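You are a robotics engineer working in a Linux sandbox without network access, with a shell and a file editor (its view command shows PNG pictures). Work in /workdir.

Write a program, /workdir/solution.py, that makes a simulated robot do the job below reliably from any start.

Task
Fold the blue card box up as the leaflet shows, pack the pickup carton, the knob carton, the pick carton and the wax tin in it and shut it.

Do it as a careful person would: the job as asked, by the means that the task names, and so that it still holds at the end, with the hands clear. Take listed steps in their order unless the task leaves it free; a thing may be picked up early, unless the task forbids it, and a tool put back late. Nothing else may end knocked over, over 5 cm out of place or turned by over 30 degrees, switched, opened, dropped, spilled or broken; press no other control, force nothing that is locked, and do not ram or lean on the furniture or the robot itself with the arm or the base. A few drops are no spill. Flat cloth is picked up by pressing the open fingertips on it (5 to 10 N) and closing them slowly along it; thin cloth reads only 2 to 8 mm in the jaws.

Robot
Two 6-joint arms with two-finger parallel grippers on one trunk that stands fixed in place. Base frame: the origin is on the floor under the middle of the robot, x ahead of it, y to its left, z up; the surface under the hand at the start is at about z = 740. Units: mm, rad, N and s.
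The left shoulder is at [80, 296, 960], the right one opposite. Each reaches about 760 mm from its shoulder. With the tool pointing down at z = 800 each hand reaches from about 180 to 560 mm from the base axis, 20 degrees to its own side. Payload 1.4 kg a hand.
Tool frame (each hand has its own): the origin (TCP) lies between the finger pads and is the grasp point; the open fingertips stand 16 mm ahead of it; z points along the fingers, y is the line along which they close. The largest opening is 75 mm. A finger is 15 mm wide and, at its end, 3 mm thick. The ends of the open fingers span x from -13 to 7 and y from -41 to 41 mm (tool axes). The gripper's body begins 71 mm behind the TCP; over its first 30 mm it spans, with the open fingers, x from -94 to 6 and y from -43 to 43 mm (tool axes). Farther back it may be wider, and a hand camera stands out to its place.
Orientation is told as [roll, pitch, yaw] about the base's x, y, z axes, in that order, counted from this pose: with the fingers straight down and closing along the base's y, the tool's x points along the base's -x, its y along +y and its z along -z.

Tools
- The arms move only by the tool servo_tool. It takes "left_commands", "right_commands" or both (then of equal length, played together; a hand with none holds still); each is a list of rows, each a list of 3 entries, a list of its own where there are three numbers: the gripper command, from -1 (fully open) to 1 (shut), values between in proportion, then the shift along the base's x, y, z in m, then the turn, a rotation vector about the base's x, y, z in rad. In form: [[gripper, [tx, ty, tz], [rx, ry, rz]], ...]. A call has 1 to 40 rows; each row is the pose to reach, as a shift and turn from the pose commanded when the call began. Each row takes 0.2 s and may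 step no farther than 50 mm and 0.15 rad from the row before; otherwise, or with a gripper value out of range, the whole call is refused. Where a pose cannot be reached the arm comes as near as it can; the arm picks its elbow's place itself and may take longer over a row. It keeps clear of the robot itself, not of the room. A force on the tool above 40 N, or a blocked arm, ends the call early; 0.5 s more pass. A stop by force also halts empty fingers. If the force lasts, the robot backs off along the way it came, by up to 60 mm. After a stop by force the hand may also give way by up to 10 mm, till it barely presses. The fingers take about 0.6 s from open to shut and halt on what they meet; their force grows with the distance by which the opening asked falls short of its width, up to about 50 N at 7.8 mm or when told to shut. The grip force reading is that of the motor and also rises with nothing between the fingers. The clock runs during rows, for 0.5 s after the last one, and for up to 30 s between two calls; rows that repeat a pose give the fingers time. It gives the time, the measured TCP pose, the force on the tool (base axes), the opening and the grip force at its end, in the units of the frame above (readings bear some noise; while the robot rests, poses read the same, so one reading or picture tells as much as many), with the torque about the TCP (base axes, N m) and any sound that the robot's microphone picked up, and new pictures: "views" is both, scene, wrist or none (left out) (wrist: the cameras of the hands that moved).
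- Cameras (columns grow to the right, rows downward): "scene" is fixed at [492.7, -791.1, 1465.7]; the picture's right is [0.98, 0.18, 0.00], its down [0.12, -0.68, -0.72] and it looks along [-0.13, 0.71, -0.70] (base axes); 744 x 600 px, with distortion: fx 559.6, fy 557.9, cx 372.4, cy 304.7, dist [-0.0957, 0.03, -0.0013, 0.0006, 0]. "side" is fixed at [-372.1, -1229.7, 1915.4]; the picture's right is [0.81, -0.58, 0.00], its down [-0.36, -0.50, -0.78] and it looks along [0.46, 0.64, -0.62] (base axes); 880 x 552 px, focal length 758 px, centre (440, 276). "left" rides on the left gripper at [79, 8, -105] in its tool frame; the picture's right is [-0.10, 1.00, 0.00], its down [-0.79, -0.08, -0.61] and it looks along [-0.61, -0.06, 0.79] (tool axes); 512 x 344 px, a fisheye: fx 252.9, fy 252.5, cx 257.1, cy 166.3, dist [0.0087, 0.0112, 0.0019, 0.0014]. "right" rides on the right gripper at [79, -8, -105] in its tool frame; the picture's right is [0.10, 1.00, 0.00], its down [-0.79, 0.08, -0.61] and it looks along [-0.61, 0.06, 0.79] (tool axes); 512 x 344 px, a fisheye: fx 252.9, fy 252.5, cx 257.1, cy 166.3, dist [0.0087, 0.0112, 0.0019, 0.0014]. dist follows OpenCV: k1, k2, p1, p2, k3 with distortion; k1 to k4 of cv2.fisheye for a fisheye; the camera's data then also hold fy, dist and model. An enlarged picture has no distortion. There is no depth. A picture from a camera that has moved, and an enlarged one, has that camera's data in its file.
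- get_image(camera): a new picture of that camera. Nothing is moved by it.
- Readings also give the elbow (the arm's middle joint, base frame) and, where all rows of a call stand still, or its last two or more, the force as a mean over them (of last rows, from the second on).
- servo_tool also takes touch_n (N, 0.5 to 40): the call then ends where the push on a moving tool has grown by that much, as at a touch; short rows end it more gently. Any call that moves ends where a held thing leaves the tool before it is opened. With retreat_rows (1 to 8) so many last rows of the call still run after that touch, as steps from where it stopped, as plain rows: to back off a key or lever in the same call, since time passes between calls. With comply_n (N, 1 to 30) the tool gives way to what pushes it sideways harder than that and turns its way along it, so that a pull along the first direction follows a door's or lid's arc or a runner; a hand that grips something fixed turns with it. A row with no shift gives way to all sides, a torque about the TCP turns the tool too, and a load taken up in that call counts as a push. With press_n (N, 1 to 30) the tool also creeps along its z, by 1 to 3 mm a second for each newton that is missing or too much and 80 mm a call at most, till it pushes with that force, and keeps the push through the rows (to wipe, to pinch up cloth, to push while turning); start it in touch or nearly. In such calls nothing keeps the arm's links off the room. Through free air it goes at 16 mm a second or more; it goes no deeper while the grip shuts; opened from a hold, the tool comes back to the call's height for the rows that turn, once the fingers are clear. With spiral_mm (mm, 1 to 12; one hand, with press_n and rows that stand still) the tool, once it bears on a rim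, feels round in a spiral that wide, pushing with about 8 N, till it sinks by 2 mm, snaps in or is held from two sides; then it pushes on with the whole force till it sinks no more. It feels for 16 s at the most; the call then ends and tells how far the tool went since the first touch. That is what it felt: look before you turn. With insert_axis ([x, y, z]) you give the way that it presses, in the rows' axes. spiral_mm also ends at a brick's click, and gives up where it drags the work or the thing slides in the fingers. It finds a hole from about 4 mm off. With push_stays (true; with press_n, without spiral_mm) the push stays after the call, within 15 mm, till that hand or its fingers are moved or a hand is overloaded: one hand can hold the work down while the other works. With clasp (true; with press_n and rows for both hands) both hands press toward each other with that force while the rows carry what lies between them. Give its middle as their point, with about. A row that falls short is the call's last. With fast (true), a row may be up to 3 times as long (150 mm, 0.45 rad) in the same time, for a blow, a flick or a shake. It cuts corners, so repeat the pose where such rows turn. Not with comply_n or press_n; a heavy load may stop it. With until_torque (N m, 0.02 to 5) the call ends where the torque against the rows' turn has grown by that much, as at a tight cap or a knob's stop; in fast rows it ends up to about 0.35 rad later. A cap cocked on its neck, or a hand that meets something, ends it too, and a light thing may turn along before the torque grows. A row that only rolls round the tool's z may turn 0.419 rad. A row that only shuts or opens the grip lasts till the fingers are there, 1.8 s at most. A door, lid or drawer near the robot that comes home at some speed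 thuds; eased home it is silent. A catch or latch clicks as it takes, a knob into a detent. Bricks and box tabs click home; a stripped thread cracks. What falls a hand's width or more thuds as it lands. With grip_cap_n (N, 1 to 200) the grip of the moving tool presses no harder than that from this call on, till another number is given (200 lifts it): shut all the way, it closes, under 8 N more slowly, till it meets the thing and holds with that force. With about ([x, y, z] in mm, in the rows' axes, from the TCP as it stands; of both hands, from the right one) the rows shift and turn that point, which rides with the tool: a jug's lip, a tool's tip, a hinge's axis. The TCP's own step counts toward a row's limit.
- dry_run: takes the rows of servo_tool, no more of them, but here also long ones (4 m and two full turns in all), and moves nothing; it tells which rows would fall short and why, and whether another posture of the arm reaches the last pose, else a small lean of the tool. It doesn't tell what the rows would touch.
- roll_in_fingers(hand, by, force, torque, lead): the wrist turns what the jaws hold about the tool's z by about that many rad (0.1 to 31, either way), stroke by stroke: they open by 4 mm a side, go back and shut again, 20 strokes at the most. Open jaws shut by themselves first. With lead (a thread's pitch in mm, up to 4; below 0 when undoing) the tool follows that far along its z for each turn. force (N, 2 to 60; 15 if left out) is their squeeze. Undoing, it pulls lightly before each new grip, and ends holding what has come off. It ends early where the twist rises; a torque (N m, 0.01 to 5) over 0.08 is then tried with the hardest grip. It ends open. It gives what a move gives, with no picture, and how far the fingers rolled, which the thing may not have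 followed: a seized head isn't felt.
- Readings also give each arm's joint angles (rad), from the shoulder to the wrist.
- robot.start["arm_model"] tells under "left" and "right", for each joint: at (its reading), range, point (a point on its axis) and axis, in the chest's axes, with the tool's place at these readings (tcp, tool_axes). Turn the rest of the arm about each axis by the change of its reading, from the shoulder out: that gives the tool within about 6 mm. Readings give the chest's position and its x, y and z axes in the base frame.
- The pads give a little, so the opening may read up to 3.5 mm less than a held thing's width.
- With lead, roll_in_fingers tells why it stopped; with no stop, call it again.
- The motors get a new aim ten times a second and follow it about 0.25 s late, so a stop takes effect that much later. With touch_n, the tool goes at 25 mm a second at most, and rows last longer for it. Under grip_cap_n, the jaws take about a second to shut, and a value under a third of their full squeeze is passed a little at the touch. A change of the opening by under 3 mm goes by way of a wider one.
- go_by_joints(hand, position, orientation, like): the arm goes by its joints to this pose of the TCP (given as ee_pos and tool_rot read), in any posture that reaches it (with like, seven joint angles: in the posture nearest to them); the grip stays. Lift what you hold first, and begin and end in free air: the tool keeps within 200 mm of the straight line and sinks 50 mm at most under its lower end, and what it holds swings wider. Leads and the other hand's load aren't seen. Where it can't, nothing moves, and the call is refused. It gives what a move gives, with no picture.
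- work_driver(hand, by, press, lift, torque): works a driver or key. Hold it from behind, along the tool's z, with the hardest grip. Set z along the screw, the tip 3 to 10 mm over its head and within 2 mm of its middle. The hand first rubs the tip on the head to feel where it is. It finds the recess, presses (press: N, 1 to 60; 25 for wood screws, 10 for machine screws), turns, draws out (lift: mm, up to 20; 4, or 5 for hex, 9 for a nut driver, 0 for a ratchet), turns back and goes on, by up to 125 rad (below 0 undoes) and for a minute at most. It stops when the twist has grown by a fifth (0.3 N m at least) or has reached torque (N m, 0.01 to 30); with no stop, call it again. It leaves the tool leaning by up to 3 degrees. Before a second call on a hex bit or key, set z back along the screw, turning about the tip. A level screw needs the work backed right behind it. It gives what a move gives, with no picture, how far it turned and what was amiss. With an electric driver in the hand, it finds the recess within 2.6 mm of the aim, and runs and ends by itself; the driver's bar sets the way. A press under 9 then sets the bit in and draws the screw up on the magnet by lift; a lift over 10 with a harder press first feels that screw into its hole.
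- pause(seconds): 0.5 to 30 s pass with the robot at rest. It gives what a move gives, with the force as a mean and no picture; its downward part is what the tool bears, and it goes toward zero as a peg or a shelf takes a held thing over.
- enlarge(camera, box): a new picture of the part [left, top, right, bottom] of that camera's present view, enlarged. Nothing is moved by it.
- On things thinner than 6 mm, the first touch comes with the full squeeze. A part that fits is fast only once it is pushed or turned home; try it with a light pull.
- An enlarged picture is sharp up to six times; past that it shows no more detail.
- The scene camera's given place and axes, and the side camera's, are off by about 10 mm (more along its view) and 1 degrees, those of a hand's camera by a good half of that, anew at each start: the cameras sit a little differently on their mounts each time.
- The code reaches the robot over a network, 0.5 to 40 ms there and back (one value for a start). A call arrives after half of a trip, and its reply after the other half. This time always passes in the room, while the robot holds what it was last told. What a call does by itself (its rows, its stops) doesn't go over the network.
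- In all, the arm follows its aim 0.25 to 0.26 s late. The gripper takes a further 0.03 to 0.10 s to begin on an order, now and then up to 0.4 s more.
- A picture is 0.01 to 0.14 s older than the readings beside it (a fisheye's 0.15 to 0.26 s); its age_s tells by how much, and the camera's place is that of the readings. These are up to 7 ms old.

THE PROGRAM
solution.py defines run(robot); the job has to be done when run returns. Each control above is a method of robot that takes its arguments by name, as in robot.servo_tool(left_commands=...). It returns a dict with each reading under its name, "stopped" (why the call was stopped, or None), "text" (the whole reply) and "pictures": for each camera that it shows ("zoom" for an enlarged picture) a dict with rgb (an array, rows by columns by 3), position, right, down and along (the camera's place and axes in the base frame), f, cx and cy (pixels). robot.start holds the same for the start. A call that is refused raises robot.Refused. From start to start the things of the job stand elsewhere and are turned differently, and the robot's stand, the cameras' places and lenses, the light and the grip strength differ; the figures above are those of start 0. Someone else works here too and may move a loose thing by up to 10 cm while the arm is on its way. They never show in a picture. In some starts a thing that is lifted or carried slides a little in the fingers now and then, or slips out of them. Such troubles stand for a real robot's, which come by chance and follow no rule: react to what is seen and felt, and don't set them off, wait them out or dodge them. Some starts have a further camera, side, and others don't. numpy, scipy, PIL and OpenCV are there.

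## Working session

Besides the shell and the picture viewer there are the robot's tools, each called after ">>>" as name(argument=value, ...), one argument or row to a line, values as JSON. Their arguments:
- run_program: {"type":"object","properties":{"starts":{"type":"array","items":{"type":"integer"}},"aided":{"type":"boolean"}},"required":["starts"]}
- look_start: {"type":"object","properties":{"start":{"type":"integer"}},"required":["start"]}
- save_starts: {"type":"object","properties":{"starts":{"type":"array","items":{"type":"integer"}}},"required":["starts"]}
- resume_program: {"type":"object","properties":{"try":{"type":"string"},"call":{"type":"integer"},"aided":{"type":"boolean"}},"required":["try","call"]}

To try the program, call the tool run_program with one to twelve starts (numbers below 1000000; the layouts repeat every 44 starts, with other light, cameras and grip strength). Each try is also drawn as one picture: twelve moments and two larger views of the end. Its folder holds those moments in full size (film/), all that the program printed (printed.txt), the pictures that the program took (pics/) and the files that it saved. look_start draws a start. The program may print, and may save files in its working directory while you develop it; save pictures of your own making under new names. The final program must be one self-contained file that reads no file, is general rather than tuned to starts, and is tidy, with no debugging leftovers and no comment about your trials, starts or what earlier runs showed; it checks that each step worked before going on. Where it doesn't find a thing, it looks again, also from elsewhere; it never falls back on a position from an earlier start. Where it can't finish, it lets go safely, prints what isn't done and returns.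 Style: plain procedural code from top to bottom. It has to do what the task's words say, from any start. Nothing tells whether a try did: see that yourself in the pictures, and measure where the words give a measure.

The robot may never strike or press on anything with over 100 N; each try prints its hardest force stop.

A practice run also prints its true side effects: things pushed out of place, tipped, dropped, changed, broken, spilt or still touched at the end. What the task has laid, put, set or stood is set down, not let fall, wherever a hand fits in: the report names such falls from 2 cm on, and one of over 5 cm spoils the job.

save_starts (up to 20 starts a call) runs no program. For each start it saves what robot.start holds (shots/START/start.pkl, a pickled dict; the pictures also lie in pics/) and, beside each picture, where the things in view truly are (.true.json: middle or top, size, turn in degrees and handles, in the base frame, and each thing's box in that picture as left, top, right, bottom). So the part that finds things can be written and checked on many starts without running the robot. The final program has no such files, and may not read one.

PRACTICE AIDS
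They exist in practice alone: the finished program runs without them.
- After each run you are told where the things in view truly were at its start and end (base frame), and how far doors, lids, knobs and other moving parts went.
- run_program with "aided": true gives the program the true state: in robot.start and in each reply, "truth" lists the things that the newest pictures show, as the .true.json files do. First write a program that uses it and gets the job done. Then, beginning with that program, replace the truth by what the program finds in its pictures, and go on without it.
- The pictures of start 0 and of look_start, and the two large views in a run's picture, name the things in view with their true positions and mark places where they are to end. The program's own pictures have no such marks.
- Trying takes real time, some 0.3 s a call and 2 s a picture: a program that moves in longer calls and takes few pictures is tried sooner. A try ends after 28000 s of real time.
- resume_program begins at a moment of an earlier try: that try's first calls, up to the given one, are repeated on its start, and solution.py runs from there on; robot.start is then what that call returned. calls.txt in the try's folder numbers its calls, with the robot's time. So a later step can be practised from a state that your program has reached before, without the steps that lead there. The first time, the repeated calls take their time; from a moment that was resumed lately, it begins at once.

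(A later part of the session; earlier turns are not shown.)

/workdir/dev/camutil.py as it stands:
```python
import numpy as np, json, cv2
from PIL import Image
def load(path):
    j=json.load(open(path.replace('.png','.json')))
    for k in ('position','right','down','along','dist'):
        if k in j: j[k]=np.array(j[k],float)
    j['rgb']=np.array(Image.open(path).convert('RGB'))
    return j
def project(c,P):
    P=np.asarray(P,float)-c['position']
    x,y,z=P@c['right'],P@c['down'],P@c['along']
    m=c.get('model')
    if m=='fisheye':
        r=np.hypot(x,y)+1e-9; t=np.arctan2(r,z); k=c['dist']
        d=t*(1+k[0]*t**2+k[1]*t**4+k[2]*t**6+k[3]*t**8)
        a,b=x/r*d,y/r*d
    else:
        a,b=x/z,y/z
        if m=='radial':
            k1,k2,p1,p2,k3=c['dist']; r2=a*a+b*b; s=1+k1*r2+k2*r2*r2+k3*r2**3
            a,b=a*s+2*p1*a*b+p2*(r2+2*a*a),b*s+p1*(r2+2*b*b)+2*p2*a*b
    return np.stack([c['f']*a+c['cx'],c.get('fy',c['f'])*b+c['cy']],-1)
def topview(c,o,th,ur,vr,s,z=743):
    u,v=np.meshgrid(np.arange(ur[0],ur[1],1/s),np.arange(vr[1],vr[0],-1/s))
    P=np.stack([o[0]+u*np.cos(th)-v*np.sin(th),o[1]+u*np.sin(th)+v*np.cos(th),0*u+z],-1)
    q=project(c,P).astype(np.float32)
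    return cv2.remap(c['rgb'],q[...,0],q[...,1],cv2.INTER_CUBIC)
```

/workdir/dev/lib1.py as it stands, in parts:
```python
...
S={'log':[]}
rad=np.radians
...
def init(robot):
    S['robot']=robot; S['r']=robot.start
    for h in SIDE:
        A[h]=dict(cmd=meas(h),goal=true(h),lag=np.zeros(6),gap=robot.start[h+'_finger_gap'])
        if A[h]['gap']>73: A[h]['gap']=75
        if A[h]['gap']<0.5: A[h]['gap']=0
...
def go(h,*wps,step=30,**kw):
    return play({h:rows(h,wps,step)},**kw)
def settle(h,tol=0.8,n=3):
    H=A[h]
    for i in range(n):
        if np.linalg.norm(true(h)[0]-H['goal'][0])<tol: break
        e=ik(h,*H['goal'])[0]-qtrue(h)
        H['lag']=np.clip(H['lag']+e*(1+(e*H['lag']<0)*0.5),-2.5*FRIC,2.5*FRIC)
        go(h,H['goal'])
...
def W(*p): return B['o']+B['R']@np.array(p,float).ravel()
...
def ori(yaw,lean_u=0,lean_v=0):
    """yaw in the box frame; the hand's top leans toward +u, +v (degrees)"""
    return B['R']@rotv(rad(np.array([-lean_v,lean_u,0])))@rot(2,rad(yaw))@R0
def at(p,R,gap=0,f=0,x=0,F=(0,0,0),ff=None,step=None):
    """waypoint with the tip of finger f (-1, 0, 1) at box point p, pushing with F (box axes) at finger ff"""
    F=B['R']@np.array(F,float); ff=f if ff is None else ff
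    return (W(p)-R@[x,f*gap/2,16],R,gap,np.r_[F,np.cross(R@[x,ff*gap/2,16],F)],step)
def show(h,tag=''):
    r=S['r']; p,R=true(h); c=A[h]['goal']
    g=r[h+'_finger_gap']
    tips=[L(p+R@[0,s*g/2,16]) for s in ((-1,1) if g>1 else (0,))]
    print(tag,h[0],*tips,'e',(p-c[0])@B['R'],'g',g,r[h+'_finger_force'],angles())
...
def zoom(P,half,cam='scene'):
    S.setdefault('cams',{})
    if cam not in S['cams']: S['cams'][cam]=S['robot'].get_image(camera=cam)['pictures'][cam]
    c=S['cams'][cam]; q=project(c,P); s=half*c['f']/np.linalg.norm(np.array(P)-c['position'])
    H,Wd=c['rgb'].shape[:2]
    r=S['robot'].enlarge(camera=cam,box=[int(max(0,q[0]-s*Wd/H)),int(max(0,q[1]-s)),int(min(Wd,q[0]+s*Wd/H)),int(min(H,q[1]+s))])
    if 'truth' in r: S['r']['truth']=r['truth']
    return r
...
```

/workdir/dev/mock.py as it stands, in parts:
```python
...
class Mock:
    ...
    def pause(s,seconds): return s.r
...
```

View /tmp/m.png

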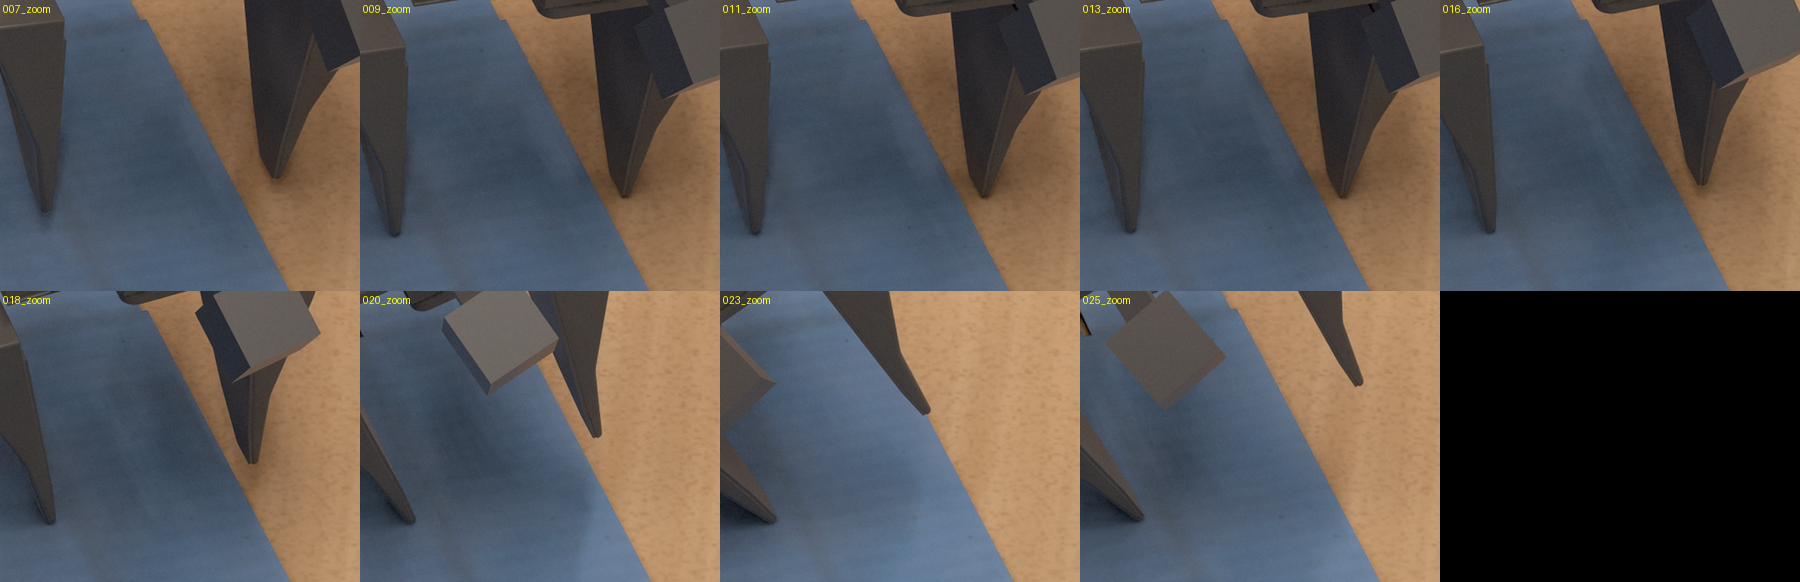

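```bash
cd /workdir; ls; ls dev runs; cat dev/lib1.py
```

```text
dev
pics
runs
shots
solution.py
start0
dev:
camutil.py
coll.py
e1.py
e2.py
e3.py
e4.py
flatfit.py
kin.py
lib0.py
lib1.py
mock.py
mont.py
spheres.pkl

runs:
002_start0
003_start0
004_start0
005_start0
006_start0
007_start0
008_start0
009_start0
010_start0
011_start0
012_start0
import numpy as np, cv2, pickle
from scipy.spatial.transform import Rotation as Rot
np.set_printoptions(precision=1,suppress=True,linewidth=150)
R0=np.diag([-1.,1,-1])
S={'log':[]}
rad=np.radians
def rotv(v): return Rot.from_rotvec(v).as_matrix()
def rv(R): return Rot.from_matrix(R).as_rotvec()
def rpy(r,p,y): return Rot.from_euler('xyz',[r,p,y]).as_matrix()@R0
def meas(h,r=None):
    r=r or S['r']
    return np.array(r[h+'_ee_pos'],float), rpy(*r[h+'_tool_rot'])
# kinematics; q has the six moving joints
Q_REF=np.array([0,0,np.pi/2,np.pi/2,np.pi/2,0])
Q_LO=np.array([-2.583,-1.535,0.035,-1.535,0.035,-2.059]); Q_HI=np.array([3.019,2.059,3.054,1.535,3.106,2.059])
SIDE={'left':1,'right':-1}
def rot(a,t):
    c,s=np.cos(t),np.sin(t)
    if a==0: return np.array([[1,0,0],[0,c,-s],[0,s,c]])
    if a==1: return np.array([[c,0,s],[0,1,0],[-s,0,c]])
    return np.array([[c,-s,0],[s,c,0],[0,0,1]])
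def fk(h,q,full=False):
    s=SIDE[h]; d=np.asarray(q)-Q_REF
    R1=rot(2,-s*d[0]); P1=np.array([60,300.*s,960]); P2=P1+R1@[20,0,0]
    R2=R1@rot(1,d[1]); P3=P2+R2@[0,0,264]
    R3=R2@rot(1,d[2]); P4=P3+R3@[245,0,60]
    R4=R3@rot(1,d[3]); P5=P4+R4@[0,0,-74]
    R5=R4@rot(0,s*d[4]); R6=R5@rot(2,s*d[5])
    p=P5+R6@[-44,0,-166.3]; R=R6@R0
    if not full: return p,R
    y=R1[:,1]
    return p,R,np.array([[0,0,-s],y,y,y,s*R4[:,0],s*R5[:,2]]),np.array([P1,P2,P3,P4,P5,P5])
def ik(h,p,R):
    """returns q and margin to the limits (rad; negative if out of reach)"""
    s=SIDE[h]; R6=R@R0; W=p+R6@[44,0,166.3]-[60,300.*s,960]
    az=np.arctan2(W[1],W[0]); M=rot(2,-az)@R6
    b=np.arcsin(np.clip(-M[1,2],-1,1)); a=np.arctan2(M[0,2],M[2,2]); c=np.arctan2(M[1,0],M[1,1])
    x=np.hypot(W[0],W[1])-20+74*np.sin(a); z=W[2]+74*np.cos(a)
    L1,L2=264,np.hypot(245,60); D=np.hypot(x,z)
    k=(D*D-L1*L1-L2*L2)/(2*L1*L2); e=np.arccos(np.clip(k,-1,1))
    q2=np.arctan2(x,z)-np.arctan2(L2*np.sin(e),L1+L2*np.cos(e)); d3=e-np.arctan2(245,60)
    q=Q_REF+[-s*az,q2,d3,a-q2-d3,s*b,s*c]
    return q,min((q-Q_LO).min(),(Q_HI-q).min(),(1-k)*3)
def joints(h,r=None):
    return np.delete((r or S['r'])[h+'_joint angles'],2)
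def jac(h,q):
    p,R,A,P=fk(h,q,True)
    return np.c_[np.cross(A,p-P),A].T
FRIC=rad([0.3,0.65,0.5,0.45,0.35,0.35])
DQ={'right':rad([0.56,-0.09,0.64,-0.46,1.45,0.07]),'left':rad([-0.47,0.35,0.13,-0.14,-1.19,-0.95])}
A={}
def qtrue(h): return ik(h,*meas(h))[0]+DQ[h]
def true(h): return fk(h,qtrue(h))
def init(robot):
    S['robot']=robot; S['r']=robot.start
    for h in SIDE:
        A[h]=dict(cmd=meas(h),goal=true(h),lag=np.zeros(6),gap=robot.start[h+'_finger_gap'])
        if A[h]['gap']>73: A[h]['gap']=75
        if A[h]['gap']<0.5: A[h]['gap']=0
def G(gap): return float(np.clip(1-2*gap/75,-1,1))
def interp(a,b,t):
    return a[0]+(b[0]-a[0])*t, rotv(rv(b[1]@a[1].T)*t)@a[1]
KP=np.array([75,65,80,35,12,10.])
def rows(h,wps,step=30,astep=0.11):
    """waypoint: (p,R,gap,wrench,step); wrench = force (base) and torque about the TCP that the hand exerts"""
    cur=A[h]['goal']; g=A[h]['gap']; f=A[h].get('wr',np.zeros(6)); out=[]
    for w in wps:
        w=list(w)+[None]*5
        p=np.array(w[0],float) if w[0] is not None else cur[0]; R=w[1] if w[1] is not None else cur[1]
        g1=w[2] if w[2] is not None else g
        f1=w[3] if w[3] is not None else np.zeros(6)
        st=w[4] or step
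        n=max(1,int(np.ceil(max(np.linalg.norm(p-cur[0])/st,np.linalg.norm(rv(R@cur[1].T))/min(astep,st/60),abs(g1-g)/max(st*1.5,6.5),np.linalg.norm((f1-f)[:3])/4)-1e-6)))
        m=max(1,min(n,int(abs(g1-g)/3.2)))
        out+=[(*interp(cur,(p,R),(i+1)/n),g+(g1-g)*np.ceil((i+1)/n*m-1e-9)/m,f+(f1-f)*(i+1)/n) for i in range(n)]
        cur=(p,R); g=g1; f=f1
    return out
def play(seq,**kw):
    n=max(len(v) for v in seq.values())
    seq={h:v+[v[-1]]*(n-len(v)) for h,v in seq.items()}
    for i in range(0,n,40):
        a={}
        for h,v in seq.items():
            H=A[h]; p0,Q0=H['cmd']; out=[]; qp=ik(h,*H['goal'])[0]
            for p,R,g,f in v[i:i+40]:
                q,m=ik(h,p,R)
                H['lag']=np.clip(H['lag']+1.5*(q-qp),np.minimum(-FRIC,H['lag']),np.maximum(FRIC,H['lag'])); qp=q
                qc=q-DQ[h]+H['lag']+jac(h,q).T@f/1000/KP
                m=min(m,(qc-Q_LO).min(),(Q_HI-qc).min())
                if m<0.005: print('LIMIT',h,p,np.degrees(qc),round(m,2)); raise SystemExit
                c=fk(h,qc)
                out.append([G(g),((c[0]-p0)/1000).tolist(),rv(c[1]@Q0.T).tolist()])
            H.update(cmd=c,goal=(p,R),gap=g,wr=f); a[h+'_commands']=out
        k=dict(kw)
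        if i+40<n: k.pop('views',None)
        r=S['robot'].servo_tool(**a,**k); S['r']=r
        extra=[l for l in r['text'].split('\n') if not l.startswith(('time','left_','right_','chest','left joints','right joints','truth'))]
        if extra: print('TEXT',' / '.join(extra)[:300])
        if r['stopped']:
            print('STOP',r['stopped'])
            for h in seq: A[h].update(cmd=meas(h),goal=true(h),lag=np.zeros(6))
            break
    return r
def go(h,*wps,step=30,**kw):
    return play({h:rows(h,wps,step)},**kw)
def settle(h,tol=0.8,n=3):
    H=A[h]
    for i in range(n):
        if np.linalg.norm(true(h)[0]-H['goal'][0])<tol: break
        e=ik(h,*H['goal'])[0]-qtrue(h)
        H['lag']=np.clip(H['lag']+e*(1+(e*H['lag']<0)*0.5),-2.5*FRIC,2.5*FRIC)
        go(h,H['goal'])
B={'o':np.array([354,-98.7,740.]),'R':rot(2,rad(25.2))}
def setbox():
    for t in S['r']['truth']:
        if t['name']=='blue card box': B.update(o=np.array([*t['centre'][:2],740.]),R=rot(2,rad(t['yaw']+180)))
def W(*p): return B['o']+B['R']@np.array(p,float).ravel()
def L(p): return (p-B['o'])@B['R']
def ori(yaw,lean_u=0,lean_v=0):
    """yaw in the box frame; the hand's top leans toward +u, +v (degrees)"""
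    return B['R']@rotv(rad(np.array([-lean_v,lean_u,0])))@rot(2,rad(yaw))@R0
def at(p,R,gap=0,f=0,x=0,F=(0,0,0),ff=None,step=None):
    """waypoint with the tip of finger f (-1, 0, 1) at box point p, pushing with F (box axes) at finger ff"""
    F=B['R']@np.array(F,float); ff=f if ff is None else ff
    return (W(p)-R@[x,f*gap/2,16],R,gap,np.r_[F,np.cross(R@[x,ff*gap/2,16],F)],step)
def show(h,tag=''):
    r=S['r']; p,R=true(h); c=A[h]['goal']
    g=r[h+'_finger_gap']
    tips=[L(p+R@[0,s*g/2,16]) for s in ((-1,1) if g>1 else (0,))]
    print(tag,h[0],*tips,'e',(p-c[0])@B['R'],'g',g,r[h+'_finger_force'],angles())
def project(c,P):
    P=np.asarray(P,float)-c['position']
    x,y,z=P@c['right'],P@c['down'],P@c['along']
    m=c.get('model')
    if m=='fisheye':
        r=np.hypot(x,y)+1e-9; t=np.arctan2(r,z); k=c['dist']
        d=t*(1+k[0]*t**2+k[1]*t**4+k[2]*t**6+k[3]*t**8)
        a,b=x/r*d,y/r*d
    else:
        a,b=x/z,y/z
        if m=='radial':
            k1,k2,p1,p2,k3=c['dist']; r2=a*a+b*b; s=1+k1*r2+k2*r2*r2+k3*r2**3
            a,b=a*s+2*p1*a*b+p2*(r2+2*a*a),b*s+p1*(r2+2*b*b)+2*p2*a*b
    return np.stack([c['f']*a+c['cx'],c.get('fy',c['f'])*b+c['cy']],-1)
def zoom(P,half,cam='scene'):
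    S.setdefault('cams',{})
    if cam not in S['cams']: S['cams'][cam]=S['robot'].get_image(camera=cam)['pictures'][cam]
    c=S['cams'][cam]; q=project(c,P); s=half*c['f']/np.linalg.norm(np.array(P)-c['position'])
    H,Wd=c['rgb'].shape[:2]
    r=S['robot'].enlarge(camera=cam,box=[int(max(0,q[0]-s*Wd/H)),int(max(0,q[1]-s)),int(min(Wd,q[0]+s*Wd/H)),int(min(H,q[1]+s))])
    if 'truth' in r: S['r']['truth']=r['truth']
    return r
def keep(r):
    S['log'].append({k:v for k,v in r.items()}); pickle.dump(S['log'],open('log.pkl','wb'))
AB={'right side':'S-','left side':'S+','right front ear':'FE-','left front ear':'FE+','right back ear':'BE-','left back ear':'BE+','front wall':'FW','wall top':'WT','inner wall':'IW','back wall':'BW','lid':'LID','right lid wing':'W-','left lid wing':'W+','lid flap':'FL'}
def angles():
    o=[]
    for t in S['r'].get('truth',[]):
        n=t['name']
        if n=='blue card box':
            d=L(np.array(t['centre'])); a=(t['yaw']+180-np.degrees(np.arctan2(B['R'][1,0],B['R'][0,0]))+180)%360-180
            if np.abs(d[:2]).max()>1.2 or d[2]>2.5 or abs(a)>0.9 or t['tilt']: o.insert(0,f"box{np.round(d)} {a:.0f} t{t['tilt']}")
        elif 'now' in t and 'blue' in n and abs(t['now'])>0.6: o.append(f"{AB[n[14:]]}{t['now']:.0f}")
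    return '| '+' '.join(o)
```

```bash
cd /workdir; cat dev/e3.py; cat dev/mock.py; cat dev/mont.py; cat dev/coll.py
```

```text
def run(robot):
    init(robot); h='right'; Z=W(130,0,15)
    R=ori(90,3.5); g=72; v=0
    go(h,at((0,-60,130),ori(45,-10)),at((163,v,20),R,g,-1),at((163,v,6),R,g,-1)); settle(h); zoom(Z,45); show(h,'above')
    go(h,at((161,v,0),R,g,-1,F=(0,0,-1.5)),at((152,v,0),R,g,-1,F=(-1,0,-1.5)),step=3); zoom(Z,45); show(h,'push')
    p=L(true(h)[0]+true(h)[1]@[0,g/2,16]); u=p[0]
    go(h,at((u,v,3),ori(90,2.5),g,1,F=(0,0,-14),ff=0.6),step=3); zoom(Z,45); show(h,'press')
    g=66
    go(h,at((u+3,v,3),ori(90,2.5),g,1,F=(0,0,-14),ff=0.7),step=3); zoom(Z,45); show(h,'sq')
    for a,g,du in ((-2,66,3),(-8,62.5,6),(-20,59,8),(-35,55.5,10)):
        go(h,at((u+du,v,3),ori(90,a),g,1,F=(0,0,-14)),step=1.5); zoom(Z,45); show(h,a)
    go(h,at((u+10,v,3),ori(90,-30),75,1,F=(0,0,-5)),step=3); zoom(Z,45); show(h,'open')
    go(h,at((u+10,v,60),ori(90,-30),75,1),step=10); show(h,'up')
    S['r']=robot.pause(seconds=10); show(h,'10s')
import sys,pickle,os,numpy as np
from scipy.spatial.transform import Rotation as Rot
R0=np.diag([-1.,1,-1])
class Refused(Exception): pass
class Mock:
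    Refused=Refused
    def __init__(s,start):
        s.start=pickle.load(open(f'/workdir/shots/{start}/start.pkl','rb')); s.r=dict(s.start); s.n=0; s.traj=[]
        import json
        s.start['truth']=s.r['truth']=json.load(open(f'/workdir/shots/{start}/pics/000_scene.true.json'))['things']
        s.P={h:(np.array(s.r[h+'_ee_pos']),Rot.from_euler('xyz',s.r[h+'_tool_rot']).as_matrix()@R0) for h in('left','right')}
    def servo_tool(s,**k):
        s.r=dict(s.r); s.n+=1; P0=dict(s.P)
        n=max(len(k.get(h+'_commands',[])) for h in s.P)
        for i in range(n):
          for h in s.P:
            if h+'_commands' not in k: continue
            g,t,w=k[h+'_commands'][i]; p,R=P0[h][0]+1000*np.array(t),Rot.from_rotvec(w).as_matrix()@P0[h][1]
            assert np.linalg.norm(p-s.P[h][0])<50 and Rot.from_matrix(R@s.P[h][1].T).magnitude()<0.15,'step'
            s.P[h]=(p,R); s.r[h+'_finger_gap']=(1-g)*37.5
            s.r[h+'_ee_pos']=p.round(1).tolist(); s.r[h+'_tool_rot']=Rot.from_matrix(R@R0).as_euler('xyz').tolist()
          s.traj.append((s.n,dict(s.P),{h:s.r[h+'_finger_gap'] for h in s.P}))
        s.r['time']+=0.2*n+0.5; s.r['text']='time'
        return s.r
    def pause(s,seconds): return s.r
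    def get_image(s,camera): return s.r
    def enlarge(s,camera,box): return {**s.r,'pictures':{'zoom':s.r['pictures'][camera]}}
if __name__=='__main__':
    src=open('/workdir/solution.py').read(); os.makedirs('/tmp/mock',exist_ok=True); os.chdir('/tmp/mock')
    g={}; exec(src,g); g['show']=lambda *a:None
    m=Mock(int(sys.argv[1]) if len(sys.argv)>1 else 0)
    try: g['run'](m); print('mock ok',m.n,'calls',round(m.r['time']),'s')
    except SystemExit: print('mock FAILED at call',m.n+1)
    k={}; exec(open('/workdir/dev/lib1.py').read()+open('/workdir/dev/coll.py').read(),k)
    bad={}
    for n,P,_ in m.traj:
        c=k['clearance'](P['left'],P['right']); b=min(k['body_clear'](h,P[h]) for h in P)
        if c<6 or b<10: o=bad.get(n,(99,99)); bad[n]=(min(o[0],round(c)),min(o[1],round(b)))
    print('tight (call: arms, body)',bad)
import sys,glob,os
from PIL import Image, ImageDraw, ImageEnhance
import numpy as np
def mont(files,cols=3,w=520,out='/tmp/m.png',gamma=1.0,rot=True):
    ims=[]
    for f in files:
        im=Image.open(f).convert('RGB')
        if rot and ('_left' in f or '_right' in f): im=im.rotate(180)
        im=im.resize((w,int(im.size[1]*w/im.size[0])),Image.LANCZOS)
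        if gamma!=1: im=Image.fromarray((255*(np.array(im)/255.)**gamma).astype(np.uint8))
        ImageDraw.Draw(im).text((3,3),os.path.basename(f)[:-4],fill=(255,255,0))
        ims.append(im)
    h=max(i.size[1] for i in ims); n=(len(ims)+cols-1)//cols
    W=Image.new('RGB',(w*min(cols,len(ims)),h*n))
    for i,im in enumerate(ims): W.paste(im,(i%cols*w,i//cols*h))
    W.save(out)
if __name__=='__main__':
    # mont.py run pattern cols width gamma [from to step]
    a=sys.argv
    d=sorted(glob.glob('/workdir/runs/*'))[-1] if a[1]=='last' else sorted(glob.glob('/workdir/runs/'+a[1]+'*'))[-1]
    fs=sorted(f for p in a[2].split(',') for f in glob.glob(d+'/'+('' if '/' in p else 'pics/')+p+'.png'))
    fs=[f for f in fs if not os.path.basename(f).startswith('000_') or '000' in a[2]]
    if len(a)>6: fs=fs[slice(*[int(x) if x else None for x in a[6].split(':')])]
    print(d,len(fs))
    mont(fs,int(a[3]),int(a[4]),gamma=float(a[5]) if len(a)>5 else 0.75)
def frames(h,q):
    s=SIDE[h]; d=np.asarray(q)-Q_REF
    R1=rot(2,-s*d[0]); P2=np.array([60,300.*s,960])+R1@[20,0,0]
    R2=R1@rot(1,d[1]); P3=P2+R2@[0,0,264]
    R3=R2@rot(1,d[2]); P4=P3+R3@[245,0,60]
    R4=R3@rot(1,d[3]); P5=P4+R4@[0,0,-74]
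    R5=R4@rot(0,s*d[4]); R6=R5@rot(2,s*d[5])
    return [(P2,R2),(P3,R3),(P4,R4),(P5,R5),(P5+R6@[-44,0,-166.3],R6@R0)]
FI,SC,SR,FS=pickle.load(open('/workdir/dev/spheres.pkl','rb'))
def balls(h,pose):
    F=frames(h,ik(h,*pose)[0]); c=SC+(37.5*FS)[:,None]*[0,1,0]
    return np.array([F[i][0]+F[i][1]@x for i,x in zip(FI,c)])
def clearance(l,r):
    return (np.linalg.norm(balls('left',l)[:,None]-balls('right',r),axis=-1)-SR[:,None]-SR).min()
def body_clear(h,pose):
    b=balls(h,pose); d=np.maximum(np.maximum([-200,-480,845]-b,b-[160,480,905]),0)
    return (np.linalg.norm(d,axis=1)-SR).min()
```

View /workdir/start0/pics/000_scene.png

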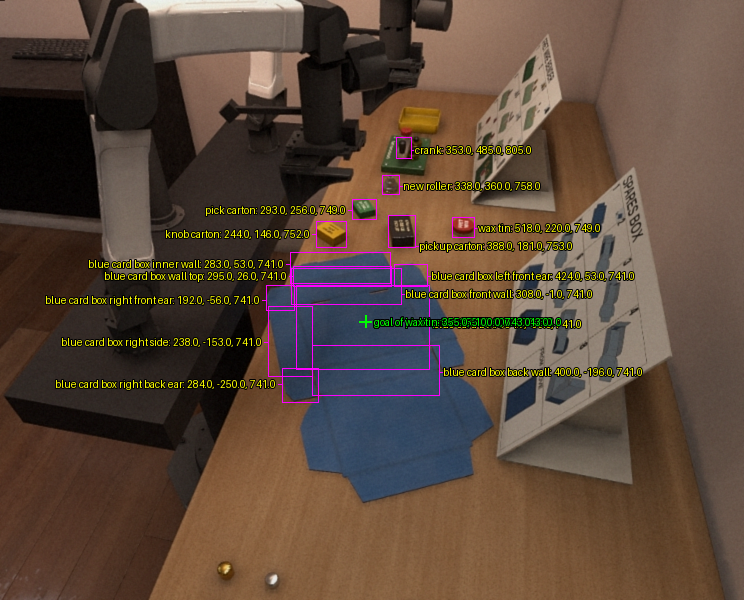

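```bash
cd /workdir; cat dev/e2.py; echo ------; cat dev/e4.py; echo -----; cat dev/flatfit.py | head -80; tail -30 runs/012_start0/printed.txt
```

```text
np.set_printoptions(precision=1,suppress=True,linewidth=150)
def run(robot):
    init(robot); S['cams']=robot.start['pictures']
    rng=np.random.default_rng(0); D=[]
    h='right'
    go(h,([380,-200,880],rpy(0,0,0.5),1))
    def rec(tag):
        D.append((tag,h,ik(h,*S['cmd'][h])[0],ik(h,*meas(h))[0],S['r'][h+'_wrist_force'],S['r'][h+'_ft_torque'],S['r']['time'])); pickle.dump(D,open('d.pkl','wb'))
    for i in range(40):
        q=ik(h,*S['cmd'][h])[0]; 
        while True:
            q2=q+rng.normal(size=6)*[0.12,0.03,0.01,0.005][i%4]; p,R=fk(h,q2)
            if ik(h,p,R)[1]>0.1 and 800<p[2]<930 and 300<p[0]<450 and -350<p[1]<-100 and R[2,2]<-0.85: break
        go(h,(p,R),step=20); rec('free')
        if i%5==0: go(h,(p,R)); rec('wait')
    go(h,([380,-200,800],rpy(0,0,0.5)),([380,-200,770],)); rec('down')
    for z in range(766,735,-3):
        go(h,([380,-200,z],)); rec('press'); show(h,z)
    for d in ([5,0,0],[10,0,0],[20,0,0],[0,0,0],[0,10,0],[0,20,0],[0,0,0]):
        go(h,(np.array([380,-200,739])+d,)); rec('slide'); show(h,d)
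    angles()
    go(h,([380,-200,800],))
------
def run(robot):
    init(robot); rng=np.random.default_rng(1); D=[]
    def rp(h,c,s):
        while True:
            p=c+rng.uniform(-1,1,3)*s
            az=np.arctan2(p[1]-300*SIDE[h],p[0]-60)
            R=rotv(np.r_[rng.normal(size=2)*0.35,0])@rot(2,az+rng.uniform(-1.8,1.8))@R0
            if ik(h,p,R)[1]>0.08: return p,R
    def path(h,a,b,n): 
        qa,qb=ik(h,*a)[0],ik(h,*b)[0]
        return [fk(h,qa+(qb-qa)*(i+1)/n) for i in range(n)]
    def enc(h,P):
        p0,Q0=A[h]['cmd']
        return [[G(g),((p-p0)/1000).tolist(),rv(R@Q0.T).tolist()] for p,R in P]
    home={h:fk(h,ik(h,np.array([300,330.*SIDE[h],900]),rpy(0,0,0))[0]) for h in SIDE}
    go('right',home['right']); go('left',home['left'])
    for k in range(500):
        g=[0,75][k%2]
        c=np.array([rng.uniform(280,430),rng.uniform(-150,50),800]); a=rp('left',c,[20,30,40]); b=rp('right',c+[0,-40,0],[70,50,40])
        if k>=400:
            h=['left','right'][k%4//2]; a=rp(h,np.array([170,SIDE[h]*100,830]),[50,300,70]); P={h:path(h,home[h],a,40)}
        else:
            P={'left':path('left',home['left'],a,8)+[a]*32,'right':[home['right']]*8+path('right',home['right'],b,32)}
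        try: r=robot.dry_run(**{h+'_commands':enc(h,v) for h,v in P.items()}); t=r['text']
        except robot.Refused as e: t='REF '+str(e)
        D.append((P,g,t))
        if k<3: print(t[:500])
    pickle.dump(D,open('d.pkl','wb'))
-----
import sys; sys.path.insert(0,'/workdir/dev')
from camutil import *
from scipy.spatial.transform import Rotation as Rot
from scipy.optimize import least_squares
from scipy.ndimage import map_coordinates, gaussian_filter
HALF=np.array([(0,192),(39,192),(40,195),(71,195),(72,192),(96.5,192),(98.5,141.1),(98.5,134.5),(101.5,134.5),(101.5,78.2),(103.5,78.2),(103.5,137.5),(143,137.5),(153.5,118),(153.5,78.2),(155,78.2),(155,-78.2),(153.5,-78.2),(153.5,-118),(143,-137.5),(104.5,-137.5),(104.5,-78.2),(101.5,-78.2),(101.5,-134.5),(97.1,-134.5),(97.1,-139.5),(105,-142),(117,-151),(131,-166),(143,-187),(143,-262),(97.1,-280),(97.1,-287.5),(92,-287.5),(81,-332),(0,-332)],float)
def outline(H): return np.vstack([H,(H*[-1,1])[::-1][1:-1]])
def blueness(rgb):
    a=rgb.astype(np.float32)
    return (a[...,2]-a[...,0])/(a.sum(-1)+30)
def moved(c,x):
    d=dict(c); R=Rot.from_rotvec(x[3:6]).as_matrix()
    d['position']=c['position']+x[:3]
    for k in('right','down','along'): d[k]=R@c[k]
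    return d
def samples(O,step=5):
    P=[];N=[];I=[]
    for i,(a,b) in enumerate(zip(O,np.roll(O,-1,0))):
        L=np.linalg.norm(b-a)
        if L<7: continue
        t=(b-a)/L
        for s in np.linspace(3,L-3,max(2,int(L/step))): P.append(a+t*s);N.append([-t[1],t[0]]);I.append(i)
    return np.array(P),np.array(N),np.array(I)
def W(P,pose,z=743):
    c,s=np.cos(pose[2]),np.sin(pose[2])
    return np.stack([pose[0]+c*P[:,0]-s*P[:,1],pose[1]+s*P[:,0]+c*P[:,1],0*P[:,0]+z],-1)
def fit(c,pose,H=HALF,ranges=(30,30,16,10,6,4,3,3)):
    B=gaussian_filter(blueness(c['rgb']),0.6); bl=np.median(B[B>0.05]); 
    bright=c['rgb'].astype(np.float32)
    P,N,I=samples(outline(H)); 
    slit=(abs(abs(P[:,0])-102.5)<2.6)&(abs(N[:,0])>.9)&(abs(P[:,1])<139)
    P,N,I=P[~slit],N[~slit],I[~slit]
    X=W(P,pose); X2=W(P+N,pose); x=np.zeros(6); h,w=B.shape
    E=gaussian_filter(bright[...,2]-0.8*bright[...,0],0.6)
    for rg in ranges:
        d=moved(c,x); q=project(d,X); T=project(d,W(P+np.c_[N[:,1],-N[:,0]],pose))-q; n=np.c_[-T[:,1],T[:,0]]; n*=np.sign(((project(d,X2)-q)*n).sum(1))[:,None]; n/=np.linalg.norm(n,axis=1)[:,None]
        s=np.arange(-rg-3,rg+3.01,0.25); pts=q[:,None]+n[:,None]*s[None,:,None]
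        pr=map_coordinates(E,[pts[...,1],pts[...,0]],order=1,cval=np.nan); pb=map_coordinates(B,[pts[...,1],pts[...,0]],order=1,cval=np.nan)
        g=pr[:,8:-16]-pr[:,16:-8]; g=np.where((pb[:,:-24]>0.5*bl)&(pb[:,24:]<-0.12),g,0); g=np.nan_to_num(g)
        k=g.argmax(1); ok=(g.max(1)>8)&(k>0)&(k<g.shape[1]-1)&((X-d['position'])@d['along']>20)
        e=q+n*s[12:-12][k][:,None]
        f=lambda x:np.r_[((project(moved(c,x),X[ok])-e[ok])*n[ok]).sum(1),x[:3]/30,x[3:]/0.15]
        r=least_squares(f,x,loss='cauchy',f_scale=max(0.5,rg/6),x_scale=[1,1,1,.003,.003,.003]); x=r.x
    res=f(x)[:-6]
    sc=((project(moved(c,x),X2)-project(moved(c,x),X))*n).sum(1)[ok]
    return x,moved(c,x),res,I[ok],sc
def draw(c,pose,H=HALF,k=2):
    im=cv2.resize(c['rgb'],None,fx=k,fy=k,interpolation=cv2.INTER_CUBIC)
    P,_,_=samples(outline(H),3); q=(project(c,W(P,pose))+.5)*k-.5
    for a in q: cv2.circle(im,(int(round(a[0])),int(round(a[1]))),1,(255,255,0),-1)
    return im
above r [163.7  -0.4   6.9] [91.8 -0.6 11.3] e [ 0.7 -0.5  0.9] g 72.1 0.0 | 
push r [159.3   1.7   0.7] [87.3  1.4  3.1] e [ 6.8  1.5 -0.3] g 72.1 0.2 | 
press r [159.8   1.6  -2.4] [88.1  1.5  0.8] e [ 0.7  1.5 -2.2] g 71.8 0.0 | 
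sq r [159.    1.5  -2.5] [92.8  1.4 -0.1] e [ 2.5  1.4 -2.9] g 66.3 2.2 | 
-2 r [158.2   2.    2.8] [92.5  2.   0.6] e [ 2.   2.  -2.5] g 65.7 0.1 | 
-8 r [154.5   1.2   8.8] [92.6  1.2  0.7] e [-0.5  1.2 -2.6] g 62.4 0.0 | 
-20 r [147.7  -0.2  21.6] [92.1  0.1  1.7] e [-3.1  0.1 -1.4] g 59.1 0.0 | box[1. 0. 1.] -0 t0
-35 r [136.6  -0.4  33.7] [92.   0.   2.6] e [-5.7  0.1 -0.7] g 54.4 0.0 | box[1. 0. 1.] -0 t0
open r [160.6  -0.6  40.6] [95.7 -0.3  3.5] e [-1.6 -0.5  0.3] g 74.8 0.0 | box[3. 0. 1.] -0 t0
up r [161.3  -0.9  95.7] [96.1 -0.8 58.6] e [-1.  -0.9 -1.5] g 75.0 0.0 | box[3. 0. 1.] -0 t0
10s r [161.9  -1.2  96.9] [96.7 -1.  59.7] e [-0.5 -1.2 -0.4] g 75.0 0.1 | box[3. 0. 1.] -0 t0
```

```bash
cd /workdir; cat > dev/e5.py <<'EOF'
def run(robot):
    init(robot); h='right'; Z=W(130,0,15)
    RL=ori(-90,-10,30); hp=(60,62)
    go('left',at((0,150,150),ori(-60,0,10),0),at((*hp,25),RL,0),at((*hp,8),RL,0)); settle('left')
    go('left',at((*hp,3),RL,0,F=(0,0,-18)),step=3); show('left','hold')
    R=ori(-90,6); g=72; v=-50
    go(h,at((100,-150,130),ori(-45,-10)),at((163,v,30),R,g,1),at((163,v,6),R,g,1)); settle(h); zoom(Z,60); show(h,'above')
    go(h,at((161,v,0),R,g,1,F=(0,0,-1)),at((155,v,0.5),R,g,1,F=(-5,0,-1)),at((155,v,0.5),R,g,1,F=(-12,0,0)),step=3); zoom(Z,60); show(h,'push')
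    for a in (3,6,10,15,22,30):
        u,z=101.5+53.5*np.cos(rad(a)),0.5+53.5*np.sin(rad(a))
        go(h,at((u,v,z),R,g,1,F=(-12*np.cos(rad(a)),0,2-12*np.sin(rad(a)))),step=1.5); zoom(Z,60); show(h,a)
    go(h,at((u+15,v,z),R,g,1),step=4); show(h,'off'); show('left')
    S['r']=robot.pause(seconds=10); zoom(Z,60); show(h,'10s')
EOF
cat dev/lib1.py dev/e5.py > solution.py; python3 dev/mock.py
```

```text
mock ok 17 calls 24 s
tight (call: arms, body) {1: (-35, 74)}
```

```bash
cd /workdir; python3 - <<'EOF'
s=open('dev/e5.py').read()
s=s.replace("    RL=ori","    go(h,at((100,-150,130),ori(-45,-10)))\n    RL=ori").replace("go(h,at((100,-150,130),ori(-45,-10)),at((163","go(h,at((163")
open('dev/e5.py','w').write(s)
EOF
cat dev/lib1.py dev/e5.py > solution.py; python3 dev/mock.py
```

```text
mock ok 18 calls 25 s
tight (call: arms, body) {}
```

>>> run_program(
  starts=[0],
  aided=true,
)

```text
start 0: the program ran to its end; ended at 36 s after 29 calls; force stops 0; side effects: order box is still touched; picture: runs/013_start0/film.png
truly, at the start (base frame, mm): blue card box middle [354.0, -99.0, 741.0], turned -155.0 degrees; pickup carton middle [388.0, 181.0, 753.0], turned -76.0 degrees; blue card box inside top [355.0, -100.0, 743.0], turned -155.0 degrees; knob carton middle [244.0, 146.0, 752.0], turned -35.0 degrees; pick carton middle [293.0, 256.0, 749.0], turned 123.0 degrees; wax tin middle [518.0, 220.0, 749.0], turned 92.0 degrees; blue card box right front ear middle [192.0, -56.0, 741.0], turned to -0.0 degrees (shut 90.0, open 0.0); blue card box right side middle [238.0, -153.0, 741.0], turned to -0.0 degrees (shut 90.0, open 0.0); blue card box front wall middle [308.0, -1.0, 741.0], turned to -0.0 degrees (shut 90.0,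 open 0.0); blue card box wall top middle [295.0, 26.0, 741.0], turned to 0.0 degrees (shut 90.0, open 0.0); new roller middle [338.0, 360.0, 758.0], turned -70.0 degrees; blue card box inner wall middle [283.0, 53.0, 741.0], turned to 0.0 degrees (shut 90.0, open 0.0); blue card box right back ear middle [284.0, -250.0, 741.0], turned to 0.0 degrees (shut 90.0, open 0.0); blue card box back wall middle [400.0, -196.0, 741.0], turned to -0.0 degrees (shut 90.0, open 0.0); crank middle [353.0, 485.0, 805.0], turned -90.0 degrees; blue card box left front ear middle [424.0, 53.0, 741.0], turned to -0.0 degrees (shut 90.0, open 0.0)
truly, at the end (base frame, mm): blue card box middle [354.0, -100.0, 741.0], turned -156.0 degrees; pickup carton middle [388.0, 181.0, 753.0], turned -76.0 degrees; blue card box inside top [354.0, -101.0, 743.0], turned -156.0 degrees; knob carton middle [244.0, 146.0, 752.0], turned -35.0 degrees; pick carton middle [293.0, 256.0, 749.0], turned 123.0 degrees; wax tin middle [518.0, 220.0, 749.0], turned 92.0 degrees; blue card box left side middle [471.0, -47.0, 742.0], turned to 0.8 degrees (shut 90.0, open 0.0); blue card box front wall middle [309.0, -1.0, 741.0], turned to 0.0 degrees (shut 90.0, open 0.0); blue card box left back ear middle [515.0, -145.0, 742.0], turned to 0.0 degrees (shut 90.0, open 0.0); blue card box left front ear middle [426.0, 51.0, 742.0], turned to 0.0 degrees (shut 90.0, open 0.0); blue card box wall top middle [297.0, 26.0, 742.0], turned to -0.0 degrees (shut 90.0, open 0.0); blue card box inner wall middle [285.0, 53.0, 742.0], turned to -0.0 degrees (shut 90.0, open 0.0); blue card box back wall middle [398.0, -199.0, 742.0], turned to 0.0 degrees (shut 90.0, open 0.0); blue card box left lid wing middle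 [549.0, -247.0, 742.0], turned to 0.0 degrees (shut 90.0, open 0.0); blue card box right front ear middle [193.0, -55.0, 742.0], turned to 0.0 degrees (shut 90.0, open 0.0); blue card box right side middle [237.0, -153.0, 742.0], turned to 0.0 degrees (shut 90.0, open 0.0)
truly, parts that move: blue card box right front ear turns from 90 (shut) to 0 (open) degrees: -0 at the start, -0 to -0 on the way, 0 at the end; blue card box right side turns from 90 (shut) to 0 (open) degrees: -0 at the start, -0 to -0 on the way, 0 at the end; blue card box front wall turns from 90 (shut) to 0 (open) degrees: -0 at the start, -0 to -0 on the way, 0 at the end; blue card box wall top turns from 90 (shut) to 0 (open) degrees: 0 at the start, 0 to 0 on the way, -0 at the end; blue card box inner wall turns from 90 (shut) to 0 (open) degrees: 0 at the start, 0 to 0 on the way, -0 at the end; blue card box right back ear turns from 90 (shut) to 0 (open) degrees: 0 at the start, 0 to 0 on the way, 0 at the end; blue card box back wall turns from 90 (shut) to 0 (open) degrees: -0 at the start, -0 to -0 on the way, 0 at the end; blue card box left front ear turns from 90 (shut) to 0 (open) degrees: -0 at the start, -0 to -0 on the way, 0 at the end
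hold l [57.  66.2 -1.2] e [-2.9  4.1 -4.2] g 0.0 35.2 | 
above r [ 91.6 -50.4  13.7] [163.  -50.6   6.1] e [ 0.1 -0.5  0.2] g 71.8 0.0 | 
push r [ 82.8 -52.4   4.9] [154.6 -50.1  -2. ] e [-0.6 -1.2 -2.8] g 72.1 1.8 | 
3 r [ 79.3 -53.3   6. ] [151.  -50.9  -1.4] e [-4.  -2.1 -4.8] g 72.1 2.0 | 
6 r [ 78.7 -52.3   6.1] [150.3 -50.   -1.4] e [-4.4 -1.1 -7.5] g 72.1 1.7 | 
10 r [ 78.5 -52.5   6.2] [150.4 -50.2  -1.4] e [ -4.   -1.3 -11.2] g 72.3 2.1 | 
15 r [ 78.2 -53.4   5.7] [150.  -51.2  -1.7] e [ -3.3  -2.2 -16.1] g 72.3 2.7 | 
22 r [ 77.6 -53.6   5.7] [149.7 -51.5  -1.5] e [ -1.8  -2.4 -22.2] g 72.5 2.6 | 
30 r [ 76.6 -54.3   6. ] [148.5 -52.8  -1.1] e [  0.4  -3.4 -28.6] g 72.3 3.0 | box[-1.  0.  1.] -1 t0
off r [ 92.  -52.6  34.6] [163.5 -52.5  27.4] e [ 0.6 -2.4  0. ] g 71.8 0.0 | box[-1.  0.  1.] -1 t0 S+1
 l [57.3 65.3 -1.1] e [-2.7  3.4 -4.1] g 0.0 35.2 | box[-1.  0.  1.] -1 t0 S+1
10s r [ 92.4 -52.5  34.7] [163.8 -52.4  27.5] e [ 1.  -2.4  0.1] g 71.8 0.0 | box[-1. -1.  1.] -1 t0 S+1
```

```bash
cd /workdir; python3 dev/mont.py last '*zoom' 3 600 0.7; cat runs/013_start0/calls.txt | cut -c1-220 | tail -20
```

```text
/workdir/runs/013_start0 9
10 14.5 s servo_tool
11 14.6 s get_image
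12 14.6 s enlarge
13 16.7 s servo_tool
14 16.8 s enlarge
15 17.7 s servo_tool
16 17.7 s enlarge
17 18.7 s servo_tool
18 18.7 s enlarge
19 19.8 s servo_tool
20 19.9 s enlarge
21 21.2 s servo_tool
22 21.2 s enlarge
23 22.8 s servo_tool
24 22.8 s enlarge
25 24.4 s servo_tool
26 24.4 s enlarge
27 25.7 s servo_tool
28 36.2 s pause
29 36.3 s enlarge
```

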